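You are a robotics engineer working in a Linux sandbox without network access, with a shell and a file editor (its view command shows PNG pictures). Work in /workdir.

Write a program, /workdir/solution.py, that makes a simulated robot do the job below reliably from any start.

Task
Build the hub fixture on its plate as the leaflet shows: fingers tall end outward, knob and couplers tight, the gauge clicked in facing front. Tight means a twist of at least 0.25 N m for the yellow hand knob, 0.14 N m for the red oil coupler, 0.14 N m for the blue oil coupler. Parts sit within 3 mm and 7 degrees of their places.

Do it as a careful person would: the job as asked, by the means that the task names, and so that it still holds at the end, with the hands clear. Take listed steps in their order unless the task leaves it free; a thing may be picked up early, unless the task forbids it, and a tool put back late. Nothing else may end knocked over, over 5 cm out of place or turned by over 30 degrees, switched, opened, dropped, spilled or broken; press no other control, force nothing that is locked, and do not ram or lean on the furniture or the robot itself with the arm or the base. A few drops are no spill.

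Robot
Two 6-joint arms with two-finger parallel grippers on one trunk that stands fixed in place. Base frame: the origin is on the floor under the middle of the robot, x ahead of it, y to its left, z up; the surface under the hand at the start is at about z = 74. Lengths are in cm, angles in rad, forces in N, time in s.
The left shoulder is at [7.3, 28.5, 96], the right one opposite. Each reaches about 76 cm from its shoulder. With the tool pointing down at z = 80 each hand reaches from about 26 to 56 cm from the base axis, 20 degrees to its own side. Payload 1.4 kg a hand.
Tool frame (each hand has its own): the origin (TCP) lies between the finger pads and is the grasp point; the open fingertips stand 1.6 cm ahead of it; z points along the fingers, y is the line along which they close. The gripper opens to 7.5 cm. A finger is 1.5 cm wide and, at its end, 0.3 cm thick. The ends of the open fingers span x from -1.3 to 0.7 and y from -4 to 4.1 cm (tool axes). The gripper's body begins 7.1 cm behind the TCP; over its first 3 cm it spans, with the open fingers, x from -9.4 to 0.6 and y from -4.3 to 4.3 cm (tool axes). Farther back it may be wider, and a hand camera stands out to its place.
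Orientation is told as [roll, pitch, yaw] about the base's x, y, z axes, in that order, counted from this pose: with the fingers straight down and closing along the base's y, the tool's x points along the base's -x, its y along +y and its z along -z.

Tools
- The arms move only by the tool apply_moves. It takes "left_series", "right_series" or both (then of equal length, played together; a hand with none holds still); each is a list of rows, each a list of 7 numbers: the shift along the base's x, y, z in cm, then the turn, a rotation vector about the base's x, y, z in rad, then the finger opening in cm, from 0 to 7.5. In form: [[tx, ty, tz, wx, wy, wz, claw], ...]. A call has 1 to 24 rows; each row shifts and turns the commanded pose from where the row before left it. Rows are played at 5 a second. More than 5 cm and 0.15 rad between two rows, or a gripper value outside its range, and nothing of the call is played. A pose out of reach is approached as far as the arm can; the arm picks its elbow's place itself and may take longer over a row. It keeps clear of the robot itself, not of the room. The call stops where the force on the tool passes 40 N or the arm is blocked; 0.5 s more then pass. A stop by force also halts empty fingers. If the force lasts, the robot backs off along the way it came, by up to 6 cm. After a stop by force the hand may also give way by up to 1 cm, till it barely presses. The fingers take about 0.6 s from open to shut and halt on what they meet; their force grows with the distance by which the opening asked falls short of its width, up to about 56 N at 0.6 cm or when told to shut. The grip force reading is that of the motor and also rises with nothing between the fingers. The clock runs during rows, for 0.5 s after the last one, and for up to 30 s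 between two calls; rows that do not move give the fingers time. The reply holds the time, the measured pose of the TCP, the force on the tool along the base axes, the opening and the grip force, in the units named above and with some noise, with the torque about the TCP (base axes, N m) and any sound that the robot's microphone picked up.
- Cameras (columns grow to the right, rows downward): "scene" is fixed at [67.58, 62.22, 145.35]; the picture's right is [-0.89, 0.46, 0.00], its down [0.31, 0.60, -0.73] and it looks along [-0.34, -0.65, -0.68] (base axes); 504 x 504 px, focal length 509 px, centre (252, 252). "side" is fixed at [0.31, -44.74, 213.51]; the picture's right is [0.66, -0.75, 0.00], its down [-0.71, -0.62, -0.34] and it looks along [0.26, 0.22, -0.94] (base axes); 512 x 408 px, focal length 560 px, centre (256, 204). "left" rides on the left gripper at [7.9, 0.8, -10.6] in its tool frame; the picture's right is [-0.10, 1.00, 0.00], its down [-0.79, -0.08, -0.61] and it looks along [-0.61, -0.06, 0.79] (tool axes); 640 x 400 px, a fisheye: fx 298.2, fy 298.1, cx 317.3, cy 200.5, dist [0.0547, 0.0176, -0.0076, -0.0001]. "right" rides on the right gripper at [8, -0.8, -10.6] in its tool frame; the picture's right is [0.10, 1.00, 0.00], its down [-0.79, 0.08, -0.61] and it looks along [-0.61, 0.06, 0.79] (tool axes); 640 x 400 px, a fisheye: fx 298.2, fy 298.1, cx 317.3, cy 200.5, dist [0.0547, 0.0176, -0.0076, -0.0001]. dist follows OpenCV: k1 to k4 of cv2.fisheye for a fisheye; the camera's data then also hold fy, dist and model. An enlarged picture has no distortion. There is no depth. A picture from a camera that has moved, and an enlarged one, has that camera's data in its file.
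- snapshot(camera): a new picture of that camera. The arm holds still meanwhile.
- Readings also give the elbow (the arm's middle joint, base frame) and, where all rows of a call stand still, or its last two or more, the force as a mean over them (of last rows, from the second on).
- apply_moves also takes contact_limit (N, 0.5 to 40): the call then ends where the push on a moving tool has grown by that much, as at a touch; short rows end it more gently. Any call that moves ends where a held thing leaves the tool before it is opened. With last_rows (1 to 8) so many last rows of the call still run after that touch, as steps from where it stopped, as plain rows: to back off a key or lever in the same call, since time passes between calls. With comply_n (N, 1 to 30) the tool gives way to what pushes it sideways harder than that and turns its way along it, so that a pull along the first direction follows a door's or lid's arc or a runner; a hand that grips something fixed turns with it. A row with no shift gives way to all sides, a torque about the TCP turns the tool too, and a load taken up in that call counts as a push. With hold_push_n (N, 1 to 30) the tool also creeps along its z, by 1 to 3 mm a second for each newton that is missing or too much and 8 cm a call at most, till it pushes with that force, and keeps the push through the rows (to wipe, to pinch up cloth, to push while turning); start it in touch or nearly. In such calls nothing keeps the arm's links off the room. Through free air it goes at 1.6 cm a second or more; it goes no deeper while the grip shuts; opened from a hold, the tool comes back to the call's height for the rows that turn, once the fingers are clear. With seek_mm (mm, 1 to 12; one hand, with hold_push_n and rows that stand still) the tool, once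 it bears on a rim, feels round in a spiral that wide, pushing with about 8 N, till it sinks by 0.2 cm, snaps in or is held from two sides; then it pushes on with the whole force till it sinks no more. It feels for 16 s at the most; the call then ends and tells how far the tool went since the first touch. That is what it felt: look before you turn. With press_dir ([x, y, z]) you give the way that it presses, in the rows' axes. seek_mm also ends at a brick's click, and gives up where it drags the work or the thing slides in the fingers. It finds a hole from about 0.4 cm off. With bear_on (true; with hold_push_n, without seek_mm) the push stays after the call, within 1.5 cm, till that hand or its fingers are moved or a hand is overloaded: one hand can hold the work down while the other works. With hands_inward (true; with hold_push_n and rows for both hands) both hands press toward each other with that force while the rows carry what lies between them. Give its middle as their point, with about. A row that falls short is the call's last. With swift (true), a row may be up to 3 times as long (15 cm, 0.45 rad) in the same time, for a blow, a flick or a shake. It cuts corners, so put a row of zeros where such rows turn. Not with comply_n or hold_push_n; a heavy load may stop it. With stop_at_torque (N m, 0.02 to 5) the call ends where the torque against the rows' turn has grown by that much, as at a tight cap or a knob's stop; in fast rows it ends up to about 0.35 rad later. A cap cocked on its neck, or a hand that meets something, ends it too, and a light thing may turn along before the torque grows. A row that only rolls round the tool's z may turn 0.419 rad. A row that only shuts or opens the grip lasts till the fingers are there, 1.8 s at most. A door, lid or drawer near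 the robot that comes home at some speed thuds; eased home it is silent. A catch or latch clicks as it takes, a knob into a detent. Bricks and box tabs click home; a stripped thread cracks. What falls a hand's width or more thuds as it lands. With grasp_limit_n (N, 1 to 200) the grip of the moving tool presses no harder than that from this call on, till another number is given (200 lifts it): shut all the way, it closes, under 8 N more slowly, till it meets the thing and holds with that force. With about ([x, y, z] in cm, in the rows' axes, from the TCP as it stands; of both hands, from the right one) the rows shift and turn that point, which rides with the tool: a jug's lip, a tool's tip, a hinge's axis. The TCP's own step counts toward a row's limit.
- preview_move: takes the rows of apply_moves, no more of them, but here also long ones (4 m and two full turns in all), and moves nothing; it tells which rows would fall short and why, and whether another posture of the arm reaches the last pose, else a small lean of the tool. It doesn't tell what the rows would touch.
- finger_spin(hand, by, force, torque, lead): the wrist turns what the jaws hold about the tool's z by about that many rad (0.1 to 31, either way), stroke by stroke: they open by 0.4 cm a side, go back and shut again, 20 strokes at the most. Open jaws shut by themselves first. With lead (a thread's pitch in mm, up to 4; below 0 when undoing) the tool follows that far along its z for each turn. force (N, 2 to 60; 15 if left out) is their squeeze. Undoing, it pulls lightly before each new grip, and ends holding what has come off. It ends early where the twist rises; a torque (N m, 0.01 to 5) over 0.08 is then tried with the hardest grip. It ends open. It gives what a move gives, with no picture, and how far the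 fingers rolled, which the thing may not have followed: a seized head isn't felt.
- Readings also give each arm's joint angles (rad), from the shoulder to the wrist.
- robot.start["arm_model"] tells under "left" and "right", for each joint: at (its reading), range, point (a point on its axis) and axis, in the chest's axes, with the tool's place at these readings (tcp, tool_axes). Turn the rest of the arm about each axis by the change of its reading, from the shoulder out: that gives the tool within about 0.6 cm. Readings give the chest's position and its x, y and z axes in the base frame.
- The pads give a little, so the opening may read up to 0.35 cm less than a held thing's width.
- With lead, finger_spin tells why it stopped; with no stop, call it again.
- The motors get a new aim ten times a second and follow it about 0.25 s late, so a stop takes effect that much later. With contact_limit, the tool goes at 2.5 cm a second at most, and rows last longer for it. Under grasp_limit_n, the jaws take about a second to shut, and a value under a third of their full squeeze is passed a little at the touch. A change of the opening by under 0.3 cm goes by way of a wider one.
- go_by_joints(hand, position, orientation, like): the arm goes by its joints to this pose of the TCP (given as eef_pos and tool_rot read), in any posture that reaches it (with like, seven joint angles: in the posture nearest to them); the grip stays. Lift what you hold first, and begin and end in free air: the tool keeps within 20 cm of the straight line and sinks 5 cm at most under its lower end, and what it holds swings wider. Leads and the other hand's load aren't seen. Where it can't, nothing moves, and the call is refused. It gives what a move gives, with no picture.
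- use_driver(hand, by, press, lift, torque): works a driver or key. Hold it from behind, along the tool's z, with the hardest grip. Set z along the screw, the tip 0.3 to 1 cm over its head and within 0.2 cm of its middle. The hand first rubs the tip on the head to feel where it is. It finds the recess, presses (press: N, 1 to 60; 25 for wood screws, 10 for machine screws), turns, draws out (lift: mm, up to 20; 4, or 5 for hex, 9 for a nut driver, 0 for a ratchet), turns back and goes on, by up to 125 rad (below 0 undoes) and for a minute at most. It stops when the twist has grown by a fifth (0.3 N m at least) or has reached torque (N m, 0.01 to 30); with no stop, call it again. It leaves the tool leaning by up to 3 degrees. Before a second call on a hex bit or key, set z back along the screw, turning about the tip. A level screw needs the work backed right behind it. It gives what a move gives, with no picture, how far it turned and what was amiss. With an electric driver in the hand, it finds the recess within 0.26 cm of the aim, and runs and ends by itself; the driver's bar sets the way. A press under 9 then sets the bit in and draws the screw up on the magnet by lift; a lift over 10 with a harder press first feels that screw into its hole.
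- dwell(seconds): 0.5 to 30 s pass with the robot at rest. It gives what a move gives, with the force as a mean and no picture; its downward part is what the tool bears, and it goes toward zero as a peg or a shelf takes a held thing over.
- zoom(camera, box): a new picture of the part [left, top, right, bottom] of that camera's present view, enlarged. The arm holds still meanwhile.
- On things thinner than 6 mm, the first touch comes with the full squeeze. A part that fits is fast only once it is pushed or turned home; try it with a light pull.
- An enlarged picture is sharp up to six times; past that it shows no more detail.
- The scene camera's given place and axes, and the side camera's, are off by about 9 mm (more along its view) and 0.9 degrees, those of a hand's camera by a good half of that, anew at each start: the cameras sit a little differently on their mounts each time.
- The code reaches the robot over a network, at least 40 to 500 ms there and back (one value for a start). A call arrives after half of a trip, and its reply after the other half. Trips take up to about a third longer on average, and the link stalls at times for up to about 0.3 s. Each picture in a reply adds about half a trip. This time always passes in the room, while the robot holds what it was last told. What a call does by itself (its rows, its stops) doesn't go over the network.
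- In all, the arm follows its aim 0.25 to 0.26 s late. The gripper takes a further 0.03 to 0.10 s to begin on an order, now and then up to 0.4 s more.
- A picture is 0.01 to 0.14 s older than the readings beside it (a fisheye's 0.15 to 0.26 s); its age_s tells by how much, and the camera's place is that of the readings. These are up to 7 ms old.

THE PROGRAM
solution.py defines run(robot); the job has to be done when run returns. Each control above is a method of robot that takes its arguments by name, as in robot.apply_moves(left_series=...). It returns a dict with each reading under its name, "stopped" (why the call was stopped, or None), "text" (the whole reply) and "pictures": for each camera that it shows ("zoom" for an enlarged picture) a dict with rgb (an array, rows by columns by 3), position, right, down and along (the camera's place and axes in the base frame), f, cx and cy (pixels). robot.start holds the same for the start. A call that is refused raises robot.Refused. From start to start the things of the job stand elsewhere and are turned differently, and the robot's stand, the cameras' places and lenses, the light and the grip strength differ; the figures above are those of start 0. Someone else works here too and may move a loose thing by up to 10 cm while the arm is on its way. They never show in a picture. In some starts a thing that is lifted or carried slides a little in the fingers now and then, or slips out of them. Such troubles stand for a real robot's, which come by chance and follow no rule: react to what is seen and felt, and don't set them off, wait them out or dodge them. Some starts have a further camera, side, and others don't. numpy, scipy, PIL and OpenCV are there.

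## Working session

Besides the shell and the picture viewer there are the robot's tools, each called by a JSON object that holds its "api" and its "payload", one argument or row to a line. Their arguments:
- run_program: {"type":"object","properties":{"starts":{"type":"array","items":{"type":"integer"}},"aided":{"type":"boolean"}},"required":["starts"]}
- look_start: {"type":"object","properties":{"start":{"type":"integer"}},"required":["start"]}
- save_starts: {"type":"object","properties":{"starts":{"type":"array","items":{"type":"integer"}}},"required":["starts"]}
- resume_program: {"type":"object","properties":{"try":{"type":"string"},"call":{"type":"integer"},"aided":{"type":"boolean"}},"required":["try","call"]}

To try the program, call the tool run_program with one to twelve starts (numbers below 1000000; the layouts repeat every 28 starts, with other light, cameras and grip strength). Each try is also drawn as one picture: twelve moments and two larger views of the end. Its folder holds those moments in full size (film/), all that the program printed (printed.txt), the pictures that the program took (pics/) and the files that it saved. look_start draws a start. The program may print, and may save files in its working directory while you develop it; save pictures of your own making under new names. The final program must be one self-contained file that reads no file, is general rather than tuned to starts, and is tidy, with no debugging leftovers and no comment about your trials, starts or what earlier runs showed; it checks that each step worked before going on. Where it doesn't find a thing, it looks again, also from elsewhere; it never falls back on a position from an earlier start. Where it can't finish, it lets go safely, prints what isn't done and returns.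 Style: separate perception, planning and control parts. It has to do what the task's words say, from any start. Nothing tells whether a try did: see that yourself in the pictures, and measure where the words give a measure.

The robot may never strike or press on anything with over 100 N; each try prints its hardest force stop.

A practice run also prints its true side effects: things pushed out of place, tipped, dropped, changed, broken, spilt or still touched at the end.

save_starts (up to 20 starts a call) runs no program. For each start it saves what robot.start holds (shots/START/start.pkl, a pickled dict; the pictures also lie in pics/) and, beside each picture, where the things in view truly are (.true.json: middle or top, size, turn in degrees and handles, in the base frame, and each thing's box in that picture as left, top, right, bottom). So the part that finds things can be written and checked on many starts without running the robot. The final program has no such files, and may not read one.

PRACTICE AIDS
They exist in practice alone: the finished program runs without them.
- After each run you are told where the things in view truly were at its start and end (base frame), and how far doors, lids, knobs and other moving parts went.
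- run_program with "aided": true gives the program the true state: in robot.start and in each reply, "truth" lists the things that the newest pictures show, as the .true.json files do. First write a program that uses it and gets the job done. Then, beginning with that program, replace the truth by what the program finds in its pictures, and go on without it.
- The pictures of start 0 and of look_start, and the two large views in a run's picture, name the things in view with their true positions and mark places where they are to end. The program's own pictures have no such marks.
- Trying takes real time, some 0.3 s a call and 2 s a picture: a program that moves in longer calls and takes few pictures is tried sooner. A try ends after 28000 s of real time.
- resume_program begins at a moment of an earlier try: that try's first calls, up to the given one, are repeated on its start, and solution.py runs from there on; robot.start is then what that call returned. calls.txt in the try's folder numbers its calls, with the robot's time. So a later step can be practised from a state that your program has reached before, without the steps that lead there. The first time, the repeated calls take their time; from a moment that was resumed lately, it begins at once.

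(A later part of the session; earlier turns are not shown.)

```bash
cd /workdir; cat src/h_grasps.py src/i_arm.py src/k_job.py
```

```text
# =============================================================================
# Planning: how to hold a part on its way
# =============================================================================

PAD = np.array([(0.5, 0, 1.8), (0.1, 0, 1.8), (-1.3, 0, 0.84), (-3.05, 0, -1.13), (0.55, 0, -1.13)])
TILTS = np.array([-28, -20, -10, 0, 8, 16, 24, 32, 40, 48, 55, 62]) * DEG
HOVER = 5.5

Grip = collections.namedtuple("Grip", "tool width cost")
Hold = collections.namedtuple("Hold", "arm grip site frame opening cost")
Move = collections.namedtuple("Move", "cost take leave")
NO_MOVE = Move(np.inf, None, None)


def by_cost(entry):
    return entry.cost


def pad_on(point, yaw, tilt):
    """The tool pose at which the lower end of the pads has the height of the point and lies around it."""
    frame = tool_pose((0, 0, 0), 0, tilt)
    x, _, z = carry(frame, PAD).T
    level = z.min() + 0.6
    crossings = [x[a] + (x[b] - x[a]) * (level - z[a]) / (z[b] - z[a])
                 for a, b in zip(range(5), (1, 2, 3, 4, 0)) if (z[a] < level) != (z[b] < level)]
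    return upright(*point, yaw) @ shifted(frame, (-np.mean(crossings), 0, -z.min()))


def grips(kind, frame):
    """The ways to take a part that rests in this pose, as tool poses in the part's own frame."""
    standing = frame[2, 2] > 0.9
    if abs(frame[2, 2]) < 0.9 and kind.period != FULL:
        sides = [(frame[:3, :3].T @ np.cross(UP, frame[:3, 2]) * sign, 0) for sign in (1, -1)]
    else:
        step = {ROUND: FULL, FULL: 90 * DEG, math.pi: 15 * DEG}.get(kind.period, kind.period)
        sides = [(about_z(angle)[:, 1], index % 2) for index, angle in enumerate(np.arange(0, kind.period or 1, step))]
    for closing, across in sides:
        way = frame[:3, :3] @ closing
        for rank, (x, z) in enumerate(kind.purchases if abs(way[2]) < 0.3 else ()):
            if standing:
                point = carry(frame, (x, 0, z))
            else:
                point = carry(frame, (x, 0, min(z + 0.7, kind.height - 0.6)))
                point[2] = max(point[2] - 1.0, carry(frame, kind.shape.corners)[:, 2].min() + 0.17)
            awkward = kind is FINGER and across
            for tilt in TILTS:
                tool = pad_on(point - (0, 0, 0.25 * awkward * standing), math.atan2(-way[0], way[1]), tilt)
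                yield Grip(inverse(frame) @ tool, kind.widths[across], 2.0 * awkward + 0.35 * rank)


def posture_cost(linkage, tool):
    """How ill a pose suits the arm; infinite if it is out of reach."""
    joints = linkage.joints(tool)
    margin = joint_margin(joints)
    if margin < 0.04:
        return np.inf
    return 4 * max(0, 0.25 - margin) + 3 * max(0, 1.0 - joints[2]) + 0.15 * abs(joints[5]) + 0.3 * abs(joints[4] - 1.57)


class Site:
    """A place where a part is taken or left, with the poses that will do there and what each costs."""

    def __init__(self, scene, kind, frame, rise=HOVER, part=None, care=0.3):
        self.scene, self.kind, self.frame, self.rise, self.part, self.care = scene, kind, frame, rise, part, care
        self.skip = [part] + [other for other in scene.loose(kind) if np.linalg.norm((other.frame - frame)[:3, 3]) < 2]
        self.screwed = kind in TIGHT and not part and frame[2, 3] > TABLE_Z + 1
        spins = np.arange(0, FULL, 15 * DEG if self.screwed else kind.period or 15 * DEG) if abs(frame[2, 2]) > 0.9 else [0]
        self.variants = [(frame @ upright(0, 0, 0, spin), 0.0) for spin in spins]
        if kind is FINGER and frame[2, 2] > 0.9:
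            yaws, rolls = ((0, -10, 10, -20, 20), (0, -6, 6)) if part else ((0,), (0, -3, 3))
            self.variants = [(frame @ pose((0, 0, 0.01 * abs(roll)), about_z(yaw * DEG) @ about_x(roll * DEG)),
                              0.07 * abs(yaw) + (0.2 if part else 0.5) * abs(roll))
                             for yaw, roll in itertools.product(yaws, rolls)]

    def hold(self, arm, grip, limit=np.inf):
        """The best way for this arm to stand here with this grip, if there is one that costs less than the limit."""
        ranked, best = [], None
        for frame, cost in self.variants:
            tool = frame @ grip.tool
            tilt = math.acos(min(1.0, -tool[2, 2]))
            cost += grip.cost + self.care * (0.8 * tilt + 3 * max(0, tilt - 0.6))
            if tilt < 1.16 and cost < limit:
                ranked.append((cost + posture_cost(arm.linkage, tool), frame, tool))
        for cost, frame, tool in sorted(ranked, key=lambda entry: entry[0]):
            if cost >= limit:
                break
            cost += 0.3 * posture_cost(arm.linkage, shifted(tool, self.rise * UP))
            cost += self.turning_cost(arm.linkage, tool, grip.width) if self.screwed else 0
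            for spare in (1.8, 1.1, 0.6) if self.part else (0.7,):
                opening = min(OPEN, grip.width + spare)
                room = self.room(arm.linkage, tool, opening) if cost < limit else -1
                total = cost + 4 * (0.25 - room) + bool(self.part) * 0.7 * (1.8 - spare)
                if room > -0.03 and total < limit:
                    best, limit = Hold(arm, grip, self, frame, opening, total), total
                if room >= 0.25:
                    break
        return best

    def turning_cost(self, linkage, tool, width):
        """How ill it suits the arm to swing to and fro about the part's axis."""
        cost = 0
        for angle in (-30 * DEG, 30 * DEG):
            swung = turned(tool, about_z(angle), self.frame[:3, 3])
            cost += 0.4 * posture_cost(linkage, swung)
            if cost < np.inf and posture_room(self.scene, linkage, linkage.joints(swung), width + 1.7,
                                              skip=self.skip, enough=0.1) < 0:
                return np.inf
        return cost

    def holds(self, arms, frame):
        """The holds here, the best first, for the grips of a part that was taken from a rest like this frame."""
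        holds = (self.hold(arm, grip) for arm, grip in itertools.product(arms, grips(self.kind, frame)))
        return sorted((hold for hold in holds if hold), key=by_cost)

    def room(self, linkage, tool, opening):
        """The room that the hand has on its way straight down to this pose."""
        room = 0.25
        for height in (0, 1.2, 2.5, 4, 6, 8, 10, 12):
            if height <= self.rise and room > -0.03:
                room = posture_room(self.scene, linkage, linkage.joints(shifted(tool, height * UP)), opening,
                                    skip=self.skip, enough=room)
        return room


def best_pair(holds, site, limit=np.inf):
    """The cheapest move that joins one of the holds with the same grip at another site."""
    best = NO_MOVE
    for hold in holds:
        other = site.hold(hold.arm, hold.grip, limit - hold.cost)
        if other:
            limit = hold.cost + other.cost
            best = Move(limit, hold, other) if hold.site.part else Move(limit, other, hold)
    return best


def free_spots(scene, part):
    """Places on the table, well away from everything, where the part could stand for a while."""
    grid = np.stack(np.meshgrid(np.arange(-20, 12, 2.0), np.arange(-56, 46, 2.0)), axis=-1).reshape(-1, 2)
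    spots = carry(scene.plate, np.c_[grid, np.full(len(grid), -PLATE_THICKNESS)])
    room = np.full(len(spots), 9.0)
    for thing in scene.things([part]):
        room = np.minimum(room, np.linalg.norm(np.maximum(0, np.maximum(thing.low - spots, spots - thing.high))[:, :2],
                                               axis=1))
    room -= part.kind.radius
    usable = (room > 1.3) & scene.on_table(spots, part.kind.radius + 2.5)
    return spots[usable], room[usable]


def handy_spots(scene, part, arms, near, count):
    """A few free spots, apart from each other, that suit these arms and are not far from a point."""
    spots, room = free_spots(scene, part)
    unease = 0.6 * np.maximum(0, 4.5 - room) + 0.02 * np.linalg.norm(spots - near, axis=1)
    for arm in arms:
        unease += 0.1 * np.abs(np.linalg.norm((spots - arm.linkage.shoulder)[:, :2], axis=1) - 40)
    for _ in range(min(count, len(spots))):
        spot = spots[unease.argmin()]
        unease[np.linalg.norm(spots - spot, axis=1) < 5] += 2
        yield spot


def plan_relay(takes, leaves, limit):
    """A move to a spot on the table from which the part can go on well; its cost is that of both moves."""
    best, part = NO_MOVE, takes[0].site.part
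    scene, kind = takes[0].site.scene, part.kind
    for first, second in itertools.product(*({hold.arm.side: hold.arm for hold in holds}.values()
                                             for holds in (takes, leaves))):
        fetch, bring = ([hold for hold in holds if hold.arm is arm][:5]
                        for holds, arm in ((takes, first), (leaves, second)))
        for spot in handy_spots(scene, part, (first, second), leaves[0].frame[:3, 3], 3):
            for yaw in np.arange(0, kind.period if kind.period > 1 else 0.1, 30 * DEG):
                down, up = (Site(scene, kind, upright(*spot, yaw), part=taken) for taken in (None, part))
                down.variants, up.variants = [[entry for entry in down.variants if not entry[1]]] * 2
                move = best_pair(fetch, down, limit - bring[0].cost)
                cost = move.cost + best_pair(bring, up, limit - move.cost).cost if move.take else np.inf
                if cost < limit:
                    best, limit = move._replace(cost=cost), cost
    return best


def plan_move(arms, parts, target, relays=True):
    """The best move of one of the parts to the target, or to the table first if that serves better."""
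    sources = [Site(target.scene, part.kind, part.frame, part=part) for part in parts]
    leaves, best = target.holds(arms, target.frame), NO_MOVE
    for source in sources:
        holds = leaves if source.frame[2, 2] > 0.9 else target.holds(arms, source.frame)
        best = min(best, best_pair(holds, source, best.cost), key=by_cost)
    if relays and leaves and best.cost > leaves[0].cost + 1.5:
        for source in sources:
            takes = source.holds(arms, source.frame)
            if takes:
                best = min(best, plan_relay(takes, leaves, best.cost - 0.8), key=by_cost)
            if best.take and best.leave.site is not target and best.cost < leaves[0].cost + 2.5:
                break
    return best


# =============================================================================
# Control: one arm with its gripper and camera
# =============================================================================

RUN_UP = np.array([0.012, 0, 0, 0, 0.012, 0.012])
TIP = np.array([0.0, 0.0, 1.2])
FRICTION_LAG = np.array([0.005, 0.013, 0.007, 0.006, 0.006, 0.005])


class Trouble(Exception):
    """A step that cannot be done as planned."""


class Stopped(Trouble):
    """The robot has cut a call short."""


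def told_tool(reply, side):
    rotation = Rotation.from_euler("xyz", reply[side + "_tool_rot"]).as_matrix() @ TOOL_DOWN
    return pose(reply[side + "_eef_pos"], rotation)


class Arm:
    """Moves an arm along joint paths, leading each joint by the lag that its friction causes."""

    def __init__(self, robot, side):
        self.robot, self.side = robot, side
        self.lens = View(robot.start["pictures"][side])
        self.linkage = Linkage(side, inverse(told_tool(robot.start, side)) @ self.lens.given)
        self._read(robot.start)
        self.opening, self.table_hues = OPEN, table_hues(self.lens, np.float32((0.42, 0.04, 4.9)))
        self.point, self.lift, self.sag, self.sounds = TIP, 0.0, np.zeros(6), 0
        self.resume()

    def _read(self, reply):
        self.reply = reply
        self.joints = self.linkage.told_joints(told_tool(reply, self.side))
        self.gap = reply[self.side + "_finger_gap"]

    @property
    def tool(self):
        return self.linkage.tool(self.joints)

    @property
    def torque(self):
        """The torque on the tool about the upright, in N m."""
        return self.reply[self.side + "_wrist_torque"][2]

    def resume(self):
        """Go on from where the arm stands, as the robot does after it has cut a call short."""
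        self.command, self.heading = self.joints.copy(), np.zeros(6)

    def _rows(self, start, end):
        """The fewest even steps between two joint commands that rows can take."""
        for count in itertools.count(1):
            aims = np.linspace(start, end, count + 1)
            tools = [self.linkage.told_pose(aim) for aim in aims]
            steps = np.array([np.r_[(after - before)[:3, 3], turn_vector(after[:3, :3] @ before[:3, :3].T)]
                              for before, after in zip(tools, tools[1:])])
            if (np.linalg.norm(steps.reshape(-1, 2, 3), axis=2) < (4.9, 0.148)).all():
                return [step + [float(self.opening)] for step in steps.tolist()], list(aims[1:])

    def play(self, commands, **options):
        """Send joint commands as rows."""
        pieces = [self._rows(start, end) for start, end in zip([self.command] + list(commands), commands)]
        rows, aims = (sum(lists, []) for lists in zip(*pieces))
        for first in range(0, len(rows), 24):
            self._read(self.robot.apply_moves(**{self.side + "_series": rows[first:first + 24]}, **options))
            self.command = aims[min(first + 24, len(rows)) - 1]
            self.sounds += bool(self.reply.get("heard"))
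            if self.reply["stopped"]:
                self.resume()
                raise Stopped(self.reply["stopped"])

    def follow(self, path, free=True, **options):
        """Go through the joint readings of the path; in free air the sag is learnt on the way."""
        if min(map(joint_margin, path)) < min(-0.03, joint_margin(self.joints) - 0.03):
            raise Trouble(f"a pose is out of the {self.side} arm's reach")
        commands, last = [], self.joints
        for joints in path:
            self.heading = np.where(np.abs(joints - last) > 0.001, np.sign(joints - last), self.heading)
            lead = self.linkage.give(joints, self.point, self.lift * UP) if self.lift else 0
            commands.append(np.clip(joints + self.sag + lead + FRICTION_LAG * self.heading,
                                    JOINT_LOW - (0, 0, 0.1, 0, 0, 0), JOINT_HIGH))
            last = joints
        self.play(commands + commands[-1:], **options)
        if free and np.abs(last - self.joints).max() > 0.06:
            log("  resume", last - self.joints)  #D
            self.resume()
        elif free:
            self.sag += 0.6 * (last - self.joints)

    def glide(self, tool, step=2.0, **options):
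        """Go to a pose of the tool in a straight line."""
        start = self.tool
        shift, swing = np.linalg.norm(twist_of(inverse(start) @ tool).reshape(2, 3), axis=1)
        count = max(1, math.ceil(max(shift / step, swing / 0.1)))
        self.follow([self.linkage.joints(blend(start, tool, (index + 1) / count)) for index in range(count)], **options)

    def descend(self, tool, high, low=0.0, step=0.45, free=True):
        """Come straight down from high above a pose to low above it.

        The joints that stand still on the way down are first run up to their places from one side.
        """
        def above(height):
            return self.linkage.joints(shifted(tool, height * UP))

        lift = max(0.0, min(0.7, tool[2, 3] + high - self.tool[2, 3]))
        path = [self.linkage.joints(shifted(self.tool, lift * UP))]
        path += [above(high) - share * RUN_UP for share in (1, 0.5, 0)]
        path += [above(height) for height in np.linspace(high, low, 1 + math.ceil((high - low) / step))[1:]]
        self.follow(path, free=free)

    def rise(self, height):
        """Go straight up, as far as the arm's reach lets it."""
        path = [self.linkage.joints(shifted(self.tool, up * UP)) for up in np.linspace(0, height, 1 + math.ceil(height))[1:]]
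        least = min(0.0, joint_margin(self.joints) - 0.02)
        path = list(itertools.takewhile(lambda joints: joint_margin(joints) > least, path))
        if path:
            self.follow(path)

    def grip(self, opening, force=200):
        self.opening = float(np.clip(opening, 0, OPEN))
        self.play([self.command] * 3, grasp_limit_n=force)

    def look(self, point=None, width=10.0):
        """A picture of the hand's camera, enlarged to about this width around the point if one is given."""
        if point is None:
            picture = self.robot.snapshot(camera=self.side)["pictures"][self.side]
        else:
            whole = self.lens
            whole.frame = self.linkage.camera(self.joints)
            size = np.array([whole.width, whole.height])
            half = 0.5 * width * whole.focal[0] / np.linalg.norm(point - whole.frame[:3, 3])
            half = int(np.clip(half, 40, size.min() / 2))
            centre = np.clip(whole.project(point), half, size - half).astype(int)
            box = [*(centre - half).tolist(), *(centre + half).tolist()]
            picture = self.robot.zoom(camera=self.side, box=box)["pictures"]["zoom"]
        view = View(picture)
        self.table_hues = table_hues(view, self.table_hues)
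        view.linkage, view.gap, view.table_hues = self.linkage, self.gap, self.table_hues
        view.joints = self.linkage.told_joints(view.given @ inverse(self.linkage.told_mount))
        view.locate()
        return view


# =============================================================================
# The job
# =============================================================================

SURE = 0.56
BENCH_SPOTS = [(-2, 20), (12, 8), (10, 33), (-4, 40), (-18, 30), (-16, 8),
               (-16, -14), (-3, -25), (12, -17), (12, -38), (-3, -44), (-18, -38)]


class Workshop:
    """Both arms and the scene: moving about, looking and calibrating."""

    def __init__(self, robot):
        self.arms = [Arm(robot, "right"), Arm(robot, "left")]
        self.scene, self.sightings, self.views, self.busy = Scene(), [], [], None

    def travel(self, arm, goal, load=None, skip=()):
        """Take an arm through free air, with the other one out of the way."""
        if self.busy not in (None, arm):
            self.park(self.busy)
        self.busy = arm
        for _ in range(3):
            gap = max(arm.gap, arm.opening)
            arm.follow(plan_route(self.scene, arm.linkage, arm.joints, goal, gap, load, skip))
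            if np.abs(arm.joints - goal).max() < 0.06:
                return
        raise Trouble(f"the {arm.side} arm does not get where it should")

    def park(self, arm):
        self.busy = None
        self.travel(arm, PARKED)
        self.busy = None

    def note_plate(self, view, fit):
        if fit.support > 0.55 and fit.count > 200:
            self.sightings.append(Sighting(view.linkage, view.joints, inverse(view.frame) @ fit.frame, fit.information))
            plate = self.scene.plate if "plate" in self.scene.fixed else upright(
                *fit.frame[:2, 3], TABLE_Z + PLATE_THICKNESS, yaw_of(fit.frame))
            self.scene.set_plate(calibrate([arm.linkage for arm in self.arms], self.sightings, plate, 2))
            return True
        return False

    def sight_plate(self, arm):
        view = arm.look()
        self.views.append(view)
        fit = Fit(None)
        if "plate" in self.scene.fixed:
            fit = fit_shape(view, PLATE, self.scene.plate, [1] * 3 + [0.03] * 3, (16, 8, 4, 3))
        if fit.support < 0.7:
            fit = max(fit, find_plate(view), key=lambda fit: fit.support * fit.count)
        view.forget()
        note(view, "plate", [(PLATE, fit.frame)], fit.support, fit.count)  #D
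        return self.note_plate(view, fit)

    def first_sight(self, arm):
        """Look round from high above the table until the plate shows, and measure the camera's mount."""
        linkage, seen = arm.linkage, False
        for attempt, (y, x) in enumerate(itertools.product((-8, -22, 8), (40, 33, 47))):
            if "plate" in self.scene.fixed:
                joints = plan_view(self.scene, linkage, carry(self.scene.plate, (0, -4, 0.5)), 36, 60 * DEG,
                                   0.2 * attempt * (-1) ** attempt)
            else:
                joints = linkage.joints(tool_pose((x, y, 99), 0.3 * linkage.mirror, 0.25))
            if joints is not None:
                self.travel(arm, joints)
                if not linkage.mount_information.any():
                    measure_mount(arm.look(carry(arm.tool, (0, 0, -0.5)), 14), arm.tool)
                seen = self.sight_plate(arm) or seen
                if seen and linkage.mount_information.any():
                    return
        raise Trouble(f"the {arm.side} camera does not find the plate")

    def set_up(self, arm):
        """Calibrate an arm by views of the plate from all round."""
        self.first_sight(arm)
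        for distance, elevation, swing in ((32, 65, 0), (27, 75, 50), (30, 80, 105), (26, 50, 30), (25, 80, 0),
                                           (26, 50, -30), (27, 75, -50), (30, 80, -105)):
            joints = plan_view(self.scene, arm.linkage, carry(self.scene.plate, (0, -4, 0.5)),
                               distance, elevation * DEG, swing * DEG)
            if joints is not None:
                self.travel(arm, joints)
                self.sight_plate(arm)

    def missing(self):
        return [kind for kind, count in COUNTS.items() if sum(part.kind is kind for part in self.scene.parts) < count]

    def scan(self, arm, reach=40):
        """Zoom in on whatever this camera shows that is not known yet, and take in the parts among it."""
        scene, view = self.scene, arm.look()
        for pixel, kinds in strange_patches(view, scene, self.missing(), reach):
            kinds = [kind for kind in kinds if kind in self.missing()]
            point = view.on_level(pixel, scene.level_at(view, pixel) + 1.5)
            if not kinds:
                continue
            close = arm.look(point, max(9, 3.6 * max(kind.radius for kind in kinds)))
            score, frame, kind = identify(close, scene, close.project(point), kinds)
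            note(close, "scan", [(kind.shape, frame)] if kind else [], kind and kind.name, score)  #D
            if score > SURE:
                scene.admit(Thing(kind.shape, frame, kind))

    def sweep(self, spots, swing=0.0, elevation=85 * DEG):
        """Look down at spots of the bench, given in the plate's axes, while parts are missing."""
        for x, y in spots:
            target = carry(self.scene.plate, (x, y, 0.5))
            for arm in sorted(self.arms, key=lambda arm: np.linalg.norm(target - arm.linkage.shoulder)
                              - 8 * (arm is self.busy)) if self.missing() else ():
                heading = math.atan2(*(target - arm.linkage.shoulder)[1::-1])
                joints = plan_view(self.scene, arm.linkage, target, 30, elevation, swing - heading,
                                   skip=self.scene.things([self.scene.fixed["beam"]]))
                if joints is not None:
                    self.travel(arm, joints)
                    self.scan(arm)
                    break

    def survey(self):
        right, left = self.arms
        scene = self.scene
        self.park(left)
        self.set_up(right)
        self.set_up(left)
        for view in self.views:
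            view.locate()
        leaflet = find_leaflet(self.views, scene)
        if leaflet is not None:
            scene.fixed["leaflet"] = Thing(LEAFLET, leaflet)
        self.views = []
        for kind in (RED_COUPLER, BLUE_COUPLER, GAUGE):
            seat = scene.fixed["rack"].frame @ pose((0, RACK_SEATS[kind.name], RACK_HEIGHT))
            scene.parts.append(Thing(kind.shape, seat, kind))
        self.search()

    def search(self, near=None):
        """Look for the parts that are missing: first round a point, then all over the bench, from side after side."""
        if near is not None:
            x, y = carry(inverse(self.scene.plate), near)[:2]
            self.sweep([(x, y), (x - 7, y + 9), (x + 7, y + 9), (x + 7, y - 9), (x - 7, y - 9)])
        for swing, elevation in ((0, 85), (50, 70), (-50, 70)):
            self.sweep(BENCH_SPOTS, swing * DEG, elevation * DEG)
        log("missing", [kind.name for kind in self.missing()])  #D
```

```bash
cd /workdir; cat src/f_finding.py; sed -n 1,400p runs/036_start9/log.txt | grep -v "base\|checkpoint" | cut -c1-170 | sed -n 1,150p
```

```text
# =============================================================================
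# Perception: finding the plate and the parts
# =============================================================================

def table_hues(view, earlier):
    """The table's colour in this camera, if the picture shows enough of it."""
    hues = view.hues[:, ::3, ::3]
    teal = (hues[0] > 0.18) & (np.abs(hues[1]) < 0.3) & (hues[2] > 3.8)
    return np.median(hues[:, teal], axis=1) if teal.mean() > 0.2 else earlier


def find_plate(view):
    """Fit the plate where a grey patch of its size lies amid the table's colour; gives the best fit."""
    step, best = 0.5, Fit(None)
    grid = np.stack(np.meshgrid(np.arange(10, 90, step), np.arange(-60, 50, step), indexing="ij"), axis=-1)
    pixels = view.project(np.dstack([grid, np.full(grid.shape[:2], TABLE_Z + PLATE_THICKNESS)]))
    paint = np.where(view.cover([], 3), 0, view.paint("steel") - view.paint("table"))
    plan = view.sample(paint.astype(np.float32), pixels) * view.inside(pixels)
    inner, outer = (cv2.boxFilter(plan, -1, (round(width / step), round(depth / step)), normalize=False)
                    for depth, width in ((17, 26), (24, 33)))
    scores = 2 * inner - outer
    middle = grid[np.unravel_index(scores.argmax(), scores.shape)]
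    for yaw in (0, -0.1, 0.1):
        guess = upright(*middle, TABLE_Z + PLATE_THICKNESS, yaw) @ pose((0, 4, 0))
        fit = fit_shape(view, PLATE, slide_shape(view, PLATE, guess, 2.5)[0], [2, 2, 2, 0.06, 0.06, 0.1],
                        (16, 12, 8, 4, 3))
        best = max(best, fit, key=lambda fit: fit.support)
    return best


def measure_mount(view, tool):
    """Learn from the gripper's fingers in the picture how the camera sits on the hand."""
    view.screens, linkage = [], view.linkage
    fit = fit_shape(view, finger_outline(view.gap), tool, [0.6] * 3 + [0.008] * 3, (40, 24, 16, 8, 4, 3))
    note(view, "mount", [(finger_outline(view.gap), fit.frame)], fit.support)  #D
    if fit.support > 0.6:
        mount = inverse(fit.frame) @ view.frame
        slopes = np.stack([twist_of(mount @ twist(-step) @ inverse(mount)) for step in 1e-4 * np.eye(6)], 1) / 1e-4
        linkage.mount_seen = twist_of(inverse(linkage.told_mount) @ mount)
        linkage.mount_information = 0.3 * slopes.T @ fit.information @ slopes


def stiffness_in(frame, spreads):
    """A prior for a twist in this frame, from spreads along and about the axes that the frame is given in."""
    axes = np.kron(np.eye(2), frame[:3, :3])
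    return axes.T @ np.diag(np.array(spreads) ** -2.0) @ axes


def level_stiffness(frame, shift, height, lean, yaw):
    return stiffness_in(frame, [shift, shift, height, lean, lean, yaw])


def reaches_for(view, point, distance):
    """How far in pixels to look for edges, round by round, when a shape may be off by the distance."""
    return [reach for reach in (48, 24, 12, 6) if reach < distance * view.scale_at(point)] + [4, 3]


def fit_held(view, kind, held, others=()):
    """Fit a part between the pads. It may have slid down or swung about the line along which they close."""
    tool, best = view.linkage.tool(view.joints), Fit(None)
    stiffness = stiffness_in(held, [0.1, 0.06, 0.1, 0.006, 0.03, 0.01])
    stiffness[:3, :3] = level_stiffness(tool @ held, 0.06, 0.12, 1, 1)[:3, :3]
    for swing, slide in itertools.product((0, -0.15, 0.15, -0.3, 0.3), (0, 0.25, 0.5, 0.8, -0.25)):
        guess = shifted(tool @ turned(held, about_y(swing), TIP), -slide * UP)
        fit = fit_shape(view, kind.shape, guess, stiffness, reaches_for(view, guess[:3, 3], 0.3), others)
        if best.frame is None or fit.support > best.support + 0.06:
            best = fit
        if best.support > 0.68:
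            break
    return best


def lookalikes(scene, colour, skip=()):
    """The known things that may show this colour."""
    vivid = colour in ("yellow", "red", "blue", "pink")
    return [(thing.shape, thing.frame) for thing in scene.things(skip) if not vivid or thing is scene.fixed.get("leaflet")
            or thing.kind and colour in (thing.kind.colour, {GAUGE: "yellow", FINGER: "pink"}.get(thing.kind))]


def unexplained(view, scene, colour, skip=()):
    """The paint of a colour, undecided where the hand or a known thing that may have this colour is."""
    margin = round(max(3, 0.35 * view.scale_at(view.on_level(view.centre, TABLE_Z))))
    return np.where(view.cover(lookalikes(scene, colour, skip), margin), np.float32(0.5), view.paint(colour))


def match_part(view, scene, kind, guesses, radius, paint, skip=()):
    """Fit the best few of the guessed resting poses; gives a score from 0 to 1 and the pose."""
    others = scene.screens(view, guesses[0][:3, 3], skip, kind.radius + radius)
    slid = sorted((slide_shape(view, kind.shape, guess, radius, others, True, paint, kind.coloured(guess))
                   for guess in guesses), key=lambda entry: -entry[1])
    best, reaches = (0.0, guesses[0]), reaches_for(view, guesses[0][:3, 3], 0.45)
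    telling = (paint != 0.5).astype(np.float32)
    for guess, _ in slid[:4]:
        spin = 0.001 if kind.period == ROUND and lean_of(guess) < 0.1 else 0.15
        fit = fit_shape(view, kind.shape, guess, level_stiffness(guess, 0.3, 0.03, 0.003, spin), reaches, others)
        shown = min(1.0, fit.count / (0.3 * len(kind.shape.points)))
        (inside, around), decided = (filling(view, image, kind.coloured(fit.frame))[:, 0] for image in (paint, telling))
        score = shown * (fit.support + inside - around) / (1 + max(0.2, decided.mean()))
        best = max(best, (score, fit.frame), key=lambda entry: entry[0])
    return (best[0], turn_by_holes(view, best[1])) if kind is BODY else best


def turn_by_holes(view, frame):
    """The body looks alike after a quarter turn, but its dowel holes are wider and darker than its pin holes."""
    circle = np.c_[np.cos(np.arange(21) * 0.3), np.sin(np.arange(21) * 0.3)]

    def darkness(hole):
        rings = np.dstack([hole + np.array([0.2, 0.4, 0.55, 0.85])[:, None, None] * circle, np.full((4, 21), DISC_HEIGHT)])
        points = carry(inverse(view.frame) @ frame, rings)
        pixels, eye = view.pixels(points), carry(inverse(frame), view.frame[:3, 3])
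        seen = (view.inside(pixels) & ~view.screened(points.reshape(-1, 3)).reshape(4, 21)
                & ~BODY.shape.hides(eye, rings.reshape(-1, 3) + 0.1 * UP, 0).reshape(4, 21))
        tones = view.sample(view.hues[2], pixels)
        return [np.median(tones[3]) - tones[:3].mean()] if seen.mean() > 0.8 else []

    dowels, pins = (sum(map(darkness, holes), []) for holes in (DOWEL_HOLES, PIN_HOLES))
    log("holes", dowels, pins)  #D
    return frame @ upright(0, 0, 0, math.pi / 2) if dowels and pins and np.mean(pins) > np.mean(dowels) else frame


def rests_at(view, pixel, kind, standing, level):
    """The resting poses of a kind on this level whose middle shows at the pixel."""
    return [shifted(rest, (*view.on_level(pixel, level + carry(rest, kind.middle)[2])[:2], level))
            for rest in kind.rests(standing)]


def seeds(view, scene, colour, free, reach):
    """The innermost pixel and the area in cm2 of each patch of a colour in the free part of the picture."""
    paint = (view.paint(colour) > 0.7) & free
    _, labels, stats, _ = cv2.connectedComponentsWithStats(paint.astype(np.uint8))
    depth = cv2.distanceTransform(np.pad(paint, 1).astype(np.uint8), cv2.DIST_L2, 3)[1:-1, 1:-1]
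    for index in np.flatnonzero(stats[1:, cv2.CC_STAT_AREA] >= 12) + 1:
        left, top, width, height, area = stats[index]
        window = np.s_[top:top + height, left:left + width]
        inner = np.where(labels[window] == index, depth[window], 0)
        rows, columns = np.nonzero(inner >= 0.8 * inner.max())
        pixel = np.array([left + columns[len(rows) // 2], top + rows[len(rows) // 2]], float)
        point = view.on_level(pixel, TABLE_Z + 2)
        if (inner.max() > 1.5 and view.inside(pixel, 6) and scene.on_table(point, 0.3)
                and np.linalg.norm(point - view.frame[:3, 3]) < reach):
            yield pixel, area / view.scale_at(point) ** 2


def identify(view, scene, pixel, kinds, skip=()):
    """The kind and the resting pose that explain the patch at this pixel best, with their score."""
    paint, best = unexplained(view, scene, kinds[0].colour, skip), (0.0, None, None)
    for standing in (True, False):
        for kind in kinds:
            rests = rests_at(view, pixel, kind, standing, scene.level_at(view, pixel))
            score, frame = match_part(view, scene, kind, rests, 0.6 * kind.radius + 1.0, paint, skip)
            best = max(best, (score - 0.05 * (not standing), frame, kind), key=lambda entry: entry[0])
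        if best[0] > 0.78:
            break
    return best


def strange_patches(view, scene, kinds, reach):
    """Patches within reach of the camera that nothing known explains, each with the kinds that it may be of."""
    for colour in ("yellow", "red", "blue", "mauve", "black", "steel"):
        telltale = "pink" if colour == "mauve" else colour
        if any(kind.colour == colour for kind in kinds):
            free = ~view.cover(lookalikes(scene, telltale), 4)
            for pixel, area in sorted(seeds(view, scene, telltale, free, reach), key=lambda seed: -seed[1]):
                if not view.cover(lookalikes(scene, telltale), 3)[int(pixel[1]), int(pixel[0])]:
                    yield pixel, [kind for kind in kinds if kind.colour == colour
                                  and 0.25 * kind.radius ** 2 < area < 5 * kind.radius * max(kind.radius, kind.height)]


def find_leaflet(views, scene):
    """The leaflet's pose, from where behind the plate no view shows bare table."""
    step = 0.5
    grid = np.stack(np.meshgrid(np.arange(0, 50, step), np.arange(-60, 60, step), indexing="ij"), axis=-1)
    points = carry(scene.plate, np.dstack([grid, np.full(grid.shape[:2], -PLATE_THICKNESS)]))
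    bare = np.zeros(grid.shape[:2], np.float32)
    for view in views:
        pixels = view.project(points)
        near = view.inside(pixels) & (np.linalg.norm(points - view.frame[:3, 3], axis=2) < 60)
        bare += near * view.sample(view.paint("table"), pixels)
        view.forget()
    bare, best = np.minimum(bare / 2, 1), (-np.inf, None)
    rim = np.array([(0, y, -1, 0) for y in range(-20, 21)]
                   + [(x, 20.5 * sign, 0, sign) for x in range(1, 14) for sign in (1, -1)])
    spots = grid[16:60, 60:180].reshape(-1, 2)
    for yaw in np.arange(-24, 25, 2) * DEG:
        inner, outer = ((spots[:, None] + (rim[:, :2] + side * rim[:, 2:]) @ about_z(yaw)[:2, :2].T - grid[0, 0]) / step
                        for side in (-0.8, 0.8))
        scores = (View.sample(bare, outer[..., ::-1]) - View.sample(bare, inner[..., ::-1])).mean(axis=1)
        best = max(best, (scores.max(), upright(*spots[scores.argmax()], -PLATE_THICKNESS, yaw)),
                   key=lambda entry: entry[0])
    log("leaflet", best[0], best[1][:2, 3], yaw_of(best[1]) / DEG)  #D
    return scene.plate @ best[1] if best[0] > 0.4 else None


[40] leaflet 0.8031791 [ 14.5 -14.5] 6.00
[44] holes [np.float32(0.79875183), np.float32(0.7766888)] [np.float32(0.78711677), np.float32(0.9808619)]
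[104] missing []
[104] == plan dowel 1.19 right 3.00 tilt 24.00 0.00 direct [47.318 -5.183 73.994] 0.06
[106] refind dowel 0.7624113 [-0.121 -0.447  0.008  0.001  0.    -0.   ]
[108]   at grasp [-0.117  0.143 -0.055] [0.009 0.089 0.144]
[109] gripped dowel 1.10 28.50
[111] held 0.89 84 [-0.069 -0.023 -0.098] [ 0.317  0.402 -0.393] 1.07
[114] held 0.91 82 [-0.029 -0.02  -0.105] [ 0.11  -0.2   -0.136] 1.07
[115]   dab 1.40 [0. 0.] [ 0.015  0.071 -0.415] [ 0.062 -0.278  0.162] [0.6, -0.7, 0.4]
[116]   stir 1.40 [0. 0.] [ 0.001  0.131 -1.109] [-0.041 -0.276  0.115] [1.2, -0.3, -1.1]
[117] after [ 0.052  0.128 -0.072 -0.001 -0.003  0.   ] [-1.6, -1.5, 3.5]
[121] seated dowel 0.88 92 [ 0.001  0.009  0.017 -0.006 -0.003  0.   ]
[121] == plan dowel 2.44 right 3.00 tilt 40.00 0.00 direct [ 48.327 -22.941  73.995] 0.03
[123] refind dowel 0.75650114 [-0.23  -0.127 -0.043 -0.001 -0.     0.   ]
[125]   at grasp [ 0.15  -0.003 -0.133] [-0.02   0.14  -0.277]
[126] gripped dowel 1.07 28.10
[128] held 0.92 91 [-0.025  0.021 -0.208] [-0.104  0.671  0.244] 1.07
[131] held 0.97 91 [-0.001  0.003 -0.002] [ 0.     0.313 -0.001] 1.07
[132]   dab 1.40 [0. 0.] [ 0.052  0.097 -0.2  ] [-0.173 -0.039  0.278] [-1.6, -1.7, 4.7]
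[133]   stir 1.40 [0. 0.] [ 0.05   0.06  -0.145] [-0.155 -0.337 -0.122] [-0.7, -1.0, -0.3]
[134]   dab 1.40 [-0.  0.] [ 0.024  0.094 -0.216] [-0.257 -0.124 -0.314] [-2.1, -1.5, 4.1]
[135]   stir 1.40 [-0.  0.] [-0.027 -0.02  -0.829] [-0.235 -0.383 -0.14 ] [1.9, 0.3, -1.4]
[136] after [ 0.015  0.041 -0.056 -0.001 -0.005 -0.004] [-3.3, -2.9, 3.0]
[140] seated dowel 0.89 82 [ 0.003 -0.002  0.005 -0.003 -0.003  0.   ]
[140] == plan body 2.05 left 6.60 tilt 48.00 0.00 direct [61.767  9.488 73.904] 0.44
[143] holes [np.float32(0.6776664)] [np.float32(0.80615973), np.float32(0.7530141)]
[143] refind body 0.5958855 [ 0.216  0.427 -0.043  0.002  0.     1.565]
[143] == plan body 2.29 left 6.60 tilt 32.35 0.00 relay [61.706  9.013 73.859] 0.35
[145] holes [np.float32(0.86462593), np.float32(0.7345977)] [np.float32(0.869735), np.float32(0.722008)]
[145] refind body 0.7244884 [ 0.026  0.029 -0.108 -0.     0.004  0.002]
[147]   at grasp [0.05  0.071 0.019] [ 0.197 -0.018  0.034]
[148] gripped body 4.76 58.10
[150] held 0.63 718 [ 0.186 -0.09  -0.062] [-0.056 -0.164 -0.118] 4.76
[153] held 0.67 719 [ 0.034  0.031 -0.015] [-0.031 -0.148 -0.016] 4.76
[154] set down [ 0.202 -0.067 -0.053] [1.1, -2.0, -2.4]
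[157] == plan body 1.26 right 6.60 tilt 40.00 0.00 direct [52.926  7.81  74.   ] 0.00
[160] holes [np.float32(0.6650913), np.float32(0.7089946)] [np.float32(0.6017144)]
[160] refind body 0.6689303 [-0.426  0.161 -0.056  0.002  0.003 -0.003]
[162]   at grasp [-0.148  0.024  0.086] [ 0.002 -0.062  0.115]
[163] gripped body 4.74 58.00
[165] held 0.72 727 [-0.073 -0.039 -0.081] [0.033 0.139 0.082] 4.74
[168] held 0.69 727 [-0.07  -0.04  -0.081] [0.024 0.121 0.07 ] 4.74
[169]   dab 9.40 [0. 0.] [-0.033  0.075 -0.303] [-0.114 -0.213 -0.023] [0.2, -1.8, -2.2]
[170]   stir 9.40 [0. 0.] [-0.133  0.05  -0.709] [0.005 0.083 0.145] [-3.7, -0.9, -5.5]
[172]   dab 1.40 [0. 0.] [-0.062  0.07  -0.179] [-0.06  -0.068 -0.006] [-1.4, -1.4, -2.5]
[173]   stir 1.40 [0. 0.] [-0.019  0.057 -0.158] [ 0.047 -0.081 -0.333] [-3.8, -2.4, -4.0]
[174]   dab 1.40 [-0.  0.] [-0.057  0.057 -0.157] [-0.377 -0.144 -0.155] [-2.3, -1.5, -1.0]
[175]   stir 1.40 [-0.  0.] [-0.035  0.053 -0.211] [ 0.08  -0.035  0.224] [-1.3, -1.0, -0.6]
[176]   dab 1.40 [ 0.006 -0.07 ] [-0.037  0.045 -0.189] [-0.018  0.025 -0.045] [-0.5, -0.7, -1.3]
[177]   stir 1.40 [ 0.006 -0.07 ] [-0.045  0.041 -0.191] [ 0.206 -0.221  0.282] [-3.0, -1.0, -3.4]
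[178]   dab 1.40 [0.06  0.079] [-0.039  0.046 -0.19 ] [-0.02   0.034  0.186] [-1.5, -1.6, -0.1]
[179]   stir 1.40 [0.06  0.079] [-0.031  0.058 -0.181] [0.159 0.077 0.106] [-3.6, -2.6, -3.2]
[183] held 0.71 728 [-0.076 -0.047 -0.087] [0.053 0.172 0.075] 4.74
[184]   dab 9.40 [-0.119 -0.021] [-0.07   0.021 -0.279] [ 0.159 -0.349  0.226] [0.1, -0.7, -3.4]
[185]   stir 9.40 [-0.119 -0.021] [-0.15   0.008 -0.651] [-0.072 -0.17  -0.197] [-1.6, -1.5, -5.9]
[187]   dab 1.40 [-0.119 -0.021] [-0.06  -0.015 -0.163] [ 0.056 -0.514  0.036] [0.8, -1.3, -2.7]
[188]   stir 1.40 [-0.119 -0.021] [-0.068  0.013 -0.183] [ 0.221 -0.162 -0.468] [-2.8, -2.6, -2.7]
[189]   dab 1.40 [ 0.118 -0.075] [-0.068 -0.015 -0.184] [-0.083 -0.008 -0.217] [-3.2, -1.8, -1.7]
[190]   stir 1.40 [ 0.118 -0.075] [-0.059 -0.007 -0.197] [0.113 0.332 0.085] [-2.7, -1.3, -0.7]
[191]   dab 1.40 [-0.041  0.151] [-0.095  0.011 -0.174] [-0.13   0.292 -0.336] [-0.7, -1.5, -0.2]
[192]   stir 1.40 [-0.041  0.151] [-0.096  0.034 -0.193] [ 0.108  0.158 -0.683] [-4.5, -2.1, -3.4]
[193]   dab 1.40 [-0.079 -0.152] [-0.089  0.008 -0.183] [-0.009  0.029 -0.43 ] [-1.2, -1.9, -1.8]
[194]   stir 1.40 [-0.079 -0.152] [-0.051 -0.006 -0.195] [ 0.323 -0.145 -0.046] [-4.9, -2.2, -2.1]
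[198] held 0.70 732 [-0.14  -0.082 -0.085] [0.051 1.496 0.131] 4.77
[199]   dab 9.40 [0.174 0.064] [ 0.226  0.155 -0.111] [ 0.103 -0.605  0.059] [0.9, 0.1, -4.1]
[200]   stir 9.40 [0.174 0.064] [ 0.31   0.361 -0.162] [ 0.734 -0.934  0.373] [-8.1, -2.2, -6.3]
[201]   dab 9.40 [-0.183  0.075] [-0.123  0.091 -0.292] [ 0.271 -0.631 -0.055] [0.7, -0.7, -3.6]
[202]   stir 9.40 [-0.183  0.075] [-0.149  0.069 -0.434] [ 0.104 -0.531 -0.018] [-3.4, -1.3, -5.9]
[204]   dab 1.40 [0.174 0.064] [-0.046  0.004 -0.21 ] [-0.072 -0.203 -0.192] [-0.8, -0.6, -3.0]
[205]   stir 1.40 [0.174 0.064] [-0.027  0.012 -0.223] [0.116 0.133 0.119] [-5.0, -1.9, -3.6]
[206]   dab 1.40 [-0.183  0.075] [-0.081  0.02  -0.209] [ 0.051 -0.46  -0.173] [0.8, -0.9, -3.3]
[207]   stir 1.40 [-0.183  0.075] [-0.049  0.032 -0.23 ] [ 0.221 -0.488 -0.228] [-2.6, -2.7, -2.5]
[208]   dab 1.40 [ 0.089 -0.19 ] [ 0.01  -0.076 -0.161] [ 0.299 -0.289  0.045] [1.0, 0.1, -3.7]
[209]   stir 1.40 [ 0.089 -0.19 ] [ 0.007 -0.056 -0.224] [ 0.226 -0.309  0.659] [-3.5, -1.2, -3.4]
[210]   dab 1.40 [0.066 0.211] [-0.016  0.039 -0.231] [ 0.134 -0.205 -0.151] [-0.2, -2.1, -2.0]
[211]   stir 1.40 [0.066 0.211] [-0.016  0.049 -0.211] [-0.015  0.163 -0.306] [-3.7, -2.1, -3.9]
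[212] !! the body does not go in
[215] held 0.71 733 [-0.026 -0.015 -0.006] [0.02  0.263 0.062] 4.77
[218] held 0.73 733 [-0.028 -0.011 -0.004] [-0.024  0.239  0.065] 4.77
[219] set down [0.232 0.148 0.148] [-0.5, 0.4, -2.3]
[223] == plan body 0.95 right 6.60 tilt 32.00 0.00 direct [ 44.344 -54.184  74.   ] 0.00
[225] holes [np.float32(0.6955888), np.float32(0.7041662)] [np.float32(0.7332144), np.float32(0.59879375)]
[225] refind body 0.7258831 [-0.034 -0.096  0.046 -0.003  0.004 -0.001]
[227]   at grasp [0.123 0.056 0.002] [-0.257  0.268 -0.241]
[228] gripped body 4.73 58.20
[230] held 0.75 733 [-0.073  0.006 -0.042] [-0.037  0.086  0.009] 4.73
[233] held 0.75 733 [-0.071  0.003 -0.043] [0.007 0.087 0.001] 4.73
[234]   dab 9.40 [0. 0.] [ 0.003  0.028 -0.302] [-0.133 -0.045  0.052] [-1.4, -0.5, -2.2]
[235]   stir 9.40 [0. 0.] [-0.122  0.03  -1.434] [-0.093  0.287  0.025] [3.8, 1.7, -5.8]
[237]   dab 1.40 [0. 0.] [-0.042  0.037 -0.19 ] [ 0.113 -0.048 -0.029] [-1.9, -1.9, -1.5]
[238]   stir 1.40 [0. 0.] [-0.04   0.068 -0.118] [ 0.289 -0.282  0.145] [1.3, 0.1, -3.7]
[239]   dab 1.40 [-0.  0.] [-0.029  0.026 -0.201] [0.072 0.068 0.198] [-1.0, -0.3, -1.2]
[240]   stir 1.40 [-0.  0.] [-0.001  0.012 -0.11 ] [ 0.122 -0.087  0.369] [-0.3, -0.3, -4.9]
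[241]   dab 1.40 [ 0.006 -0.07 ] [-0.031  0.036 -0.203] [-0.103  0.3    0.025] [-0.9, -0.4, 2.4]
[242]   stir 1.40 [ 0.006 -0.07 ] [-0.004 -0.007 -0.119] [ 0.158 -0.195  0.312] [0.9, -0.6, -3.1]
[243]   dab 1.40 [0.06  0.079] [-0.04  -0.028 -0.214] [-0.002  0.287  0.253] [-1.1, -1.2, 0.9]
[244]   stir 1.40 [0.06  0.079] [-0.041  0.073 -0.113] [0.002 0.279 0.197] [-2.9, -1.9, -5.7]
[248] held 0.73 734 [-0.078 -0.003 -0.049] [ 0.055  0.093 -0.031] 4.73
[249]   dab 9.40 [-0.119 -0.021] [-0.057  0.132 -0.088] [ 0.324 -0.27   0.036] [0.4, -0.9, -4.6]
[250]   stir 9.40 [-0.119 -0.021] [-0.073  0.059 -0.522] [ 0.497 -0.197  0.153] [1.8, 0.6, -5.3]
[252]   dab 1.40 [-0.119 -0.021] [-0.119  0.047 -0.123] [ 0.343 -0.508  0.122] [0.3, -1.0, -4.4]
[253]   stir 1.40 [-0.119 -0.021] [-0.031  0.036 -0.125] [ 0.43  -0.472  0.294] [1.3, 0.9, -5.1]
[254]   dab 1.40 [ 0.118 -0.075] [-0.021  0.002 -0.19 ] [0.195 0.095 0.034] [-1.2, -0.7, -2.4]
[255]   stir 1.40 [ 0.118 -0.075] [ 0.021 -0.014 -0.097] [ 0.216 -0.127  0.233] [4.4, 1.3, -3.9]
[256]   dab 1.40 [-0.041  0.151] [-0.052  0.019 -0.217] [ 0.004 -0.086  0.002] [0.2, -0.8, -2.2]
[257]   stir 1.40 [-0.041  0.151] [-0.014  0.029 -0.126] [ 0.148 -0.218  0.061] [-3.5, -1.9, -6.7]
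[258]   dab 1.40 [-0.079 -0.152] [-0.027 -0.061 -0.215] [ 0.183 -0.324 -0.052] [0.4, -0.5, -3.2]
[259]   stir 1.40 [-0.079 -0.152] [-0.016  0.022 -0.156] [ 0.35  -0.38   0.264] [0.5, -0.2, -4.1]
[263] held 0.74 733 [-0.086 -0.007 -0.05 ] [ 0.061  0.143 -0.068] 4.73
[264]   dab 9.40 [0.174 0.064] [ 0.476  0.349 -0.099] [ 0.24  -0.711  0.324] [0.5, -0.4, -3.1]
[265]   stir 9.40 [0.174 0.064] [ 0.376  0.34  -0.023] [ 0.525 -1.271  0.329] [3.5, 2.7, -3.5]
[266]   dab 9.40 [-0.183  0.075] [-0.152  0.043 -0.664] [-0.068 -0.384  0.034] [1.1, 0.2, -3.7]
[268]   dab 1.40 [0.174 0.064] [-0.085  0.007 -0.184] [-0.218  0.196  0.062] [-0.9, -0.8, -0.8]
[269]   stir 1.40 [0.174 0.064] [-0.058  0.04  -0.098] [-0.206  0.615  0.148] [-0.6, -1.1, -4.5]
[270]   dab 1.40 [-0.183  0.075] [-0.047  0.032 -0.161] [-0.469  0.046 -0.113] [-1.5, -0.7, -1.5]
[271]   stir 1.40 [-0.183  0.075] [-0.014  0.067 -0.133] [ 0.102 -0.007 -0.075] [0.5, -1.1, -3.0]
[272]   dab 1.40 [ 0.089 -0.19 ] [-0.012  0.005 -0.216] [-0.114  0.342 -0.078] [-0.7, -0.5, -0.1]
[273]   stir 1.40 [ 0.089 -0.19 ] [-0.022  0.006 -0.128] [-0.165  0.47   0.546] [-0.5, -0.6, -3.2]
[274]   dab 1.40 [0.066 0.211] [-0.069  0.044 -0.144] [-0.608  0.47  -0.227] [-5.0, -2.4, -1.5]
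[275]   stir 1.40 [0.066 0.211] [-0.024  0.054 -0.106] [-0.285  0.57  -0.308] [1.7, -1.2, -2.5]
[276] !! the body does not go in
[279] held 0.72 733 [-0.096 -0.009 -0.056] [ 0.061  0.213 -0.053] 4.73
[282] held 0.76 735 [-0.101 -0.007 -0.059] [ 0.011  0.209 -0.06 ] 4.73
[283] set down [0.249 0.115 0.09 ] [-1.0, 0.6, -1.2]
[287] == plan body 0.95 right 6.60 tilt 32.00 0.00 direct [ 44.361 -54.217  74.   ] 0.00
[289] holes [np.float32(0.687953), np.float32(0.7048056)] [np.float32(0.80946803)]
[289] refind body 0.7054009 [-0.254 -0.117  0.053  0.001  0.005  1.554]
[289] == plan body 0.87 right 6.60 tilt 32.00 0.00 direct [ 44.107 -54.334  74.053] 0.28
[291] holes [np.float32(0.87949777), np.float32(1.1110938)] [np.float32(0.7345779), np.float32(0.86515856)]
[291] refind body 0.72938615 [-0.007  0.028  0.008  0.001  0.005  0.002]
[293]   at grasp [0.056 0.056 0.072] [-0.097  0.11   0.286]
[294] gripped body 4.73 57.40
[296] held 0.75 724 [ 0.005 -0.004 -0.057] [ 0.277 -0.04  -0.014] 4.73
[299] held 0.72 724 [ 0.001  0.005 -0.053] [ 0.241 -0.034 -0.006] 4.73
[300]   dab 9.40 [0. 0.] [-0.066 -0.094 -0.58 ] [0.002 0.015 0.015] [0.6, 0.0, -4.7]
[302]   dab 1.40 [0. 0.] [-0.063  0.003 -0.68 ] [-0.049  0.162  0.128] [0.9, -0.2, -4.1]
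[303] after [-0.05  -0.024 -0.235 -0.001  0.    -0.001] [1.1, -1.0, -0.6]
[307] seated body 0.84 654 [-0.011  0.026 -0.081 -0.001  0.004 -0.002]
[307] == plan finger 2.45 right 2.98 tilt 32.00 0.00 direct [ 49.25  -33.264  73.999] 0.12
[309] refind finger 0.9270028 [-0.062 -0.323  0.022 -0.002  0.001 -0.006]
[311]   at grasp [-0.036 -0.048 -0.093] [0.001 0.433 0.096]
[312] gripped finger 1.14 25.80
[314] held 0.82 93 [-0.028  0.014 -0.113] [ 0.368 -0.674  0.228] 1.14
[317] held 0.90 50 [-0.017 -0.001 -0.16 ] [0.017 0.075 0.198] 1.14
[318]   dab 1.00 [0. 0.] [-0.001 -0.033 -0.285] [ 0.027 -0.364 -0.182] [-5.4, -2.6, 0.9]
[319]   stir 1.00 [0. 0.] [0.304 0.202 0.036] [ 0.245 -0.696  0.055] [-5.1, -2.6, -1.6]
[320]   dab 1.00 [-0.  0.] [ 0.137  0.044 -0.577] [ 0.089 -0.626  0.135] [2.2, 0.1, 0.0]
[321] after [ 0.237  0.023  0.282  0.002 -0.014  0.001] [2.4, 0.3, 2.8]
[325] seated finger 0.83 48 [-0.     0.017  0.1   -0.003 -0.002  0.002]
```

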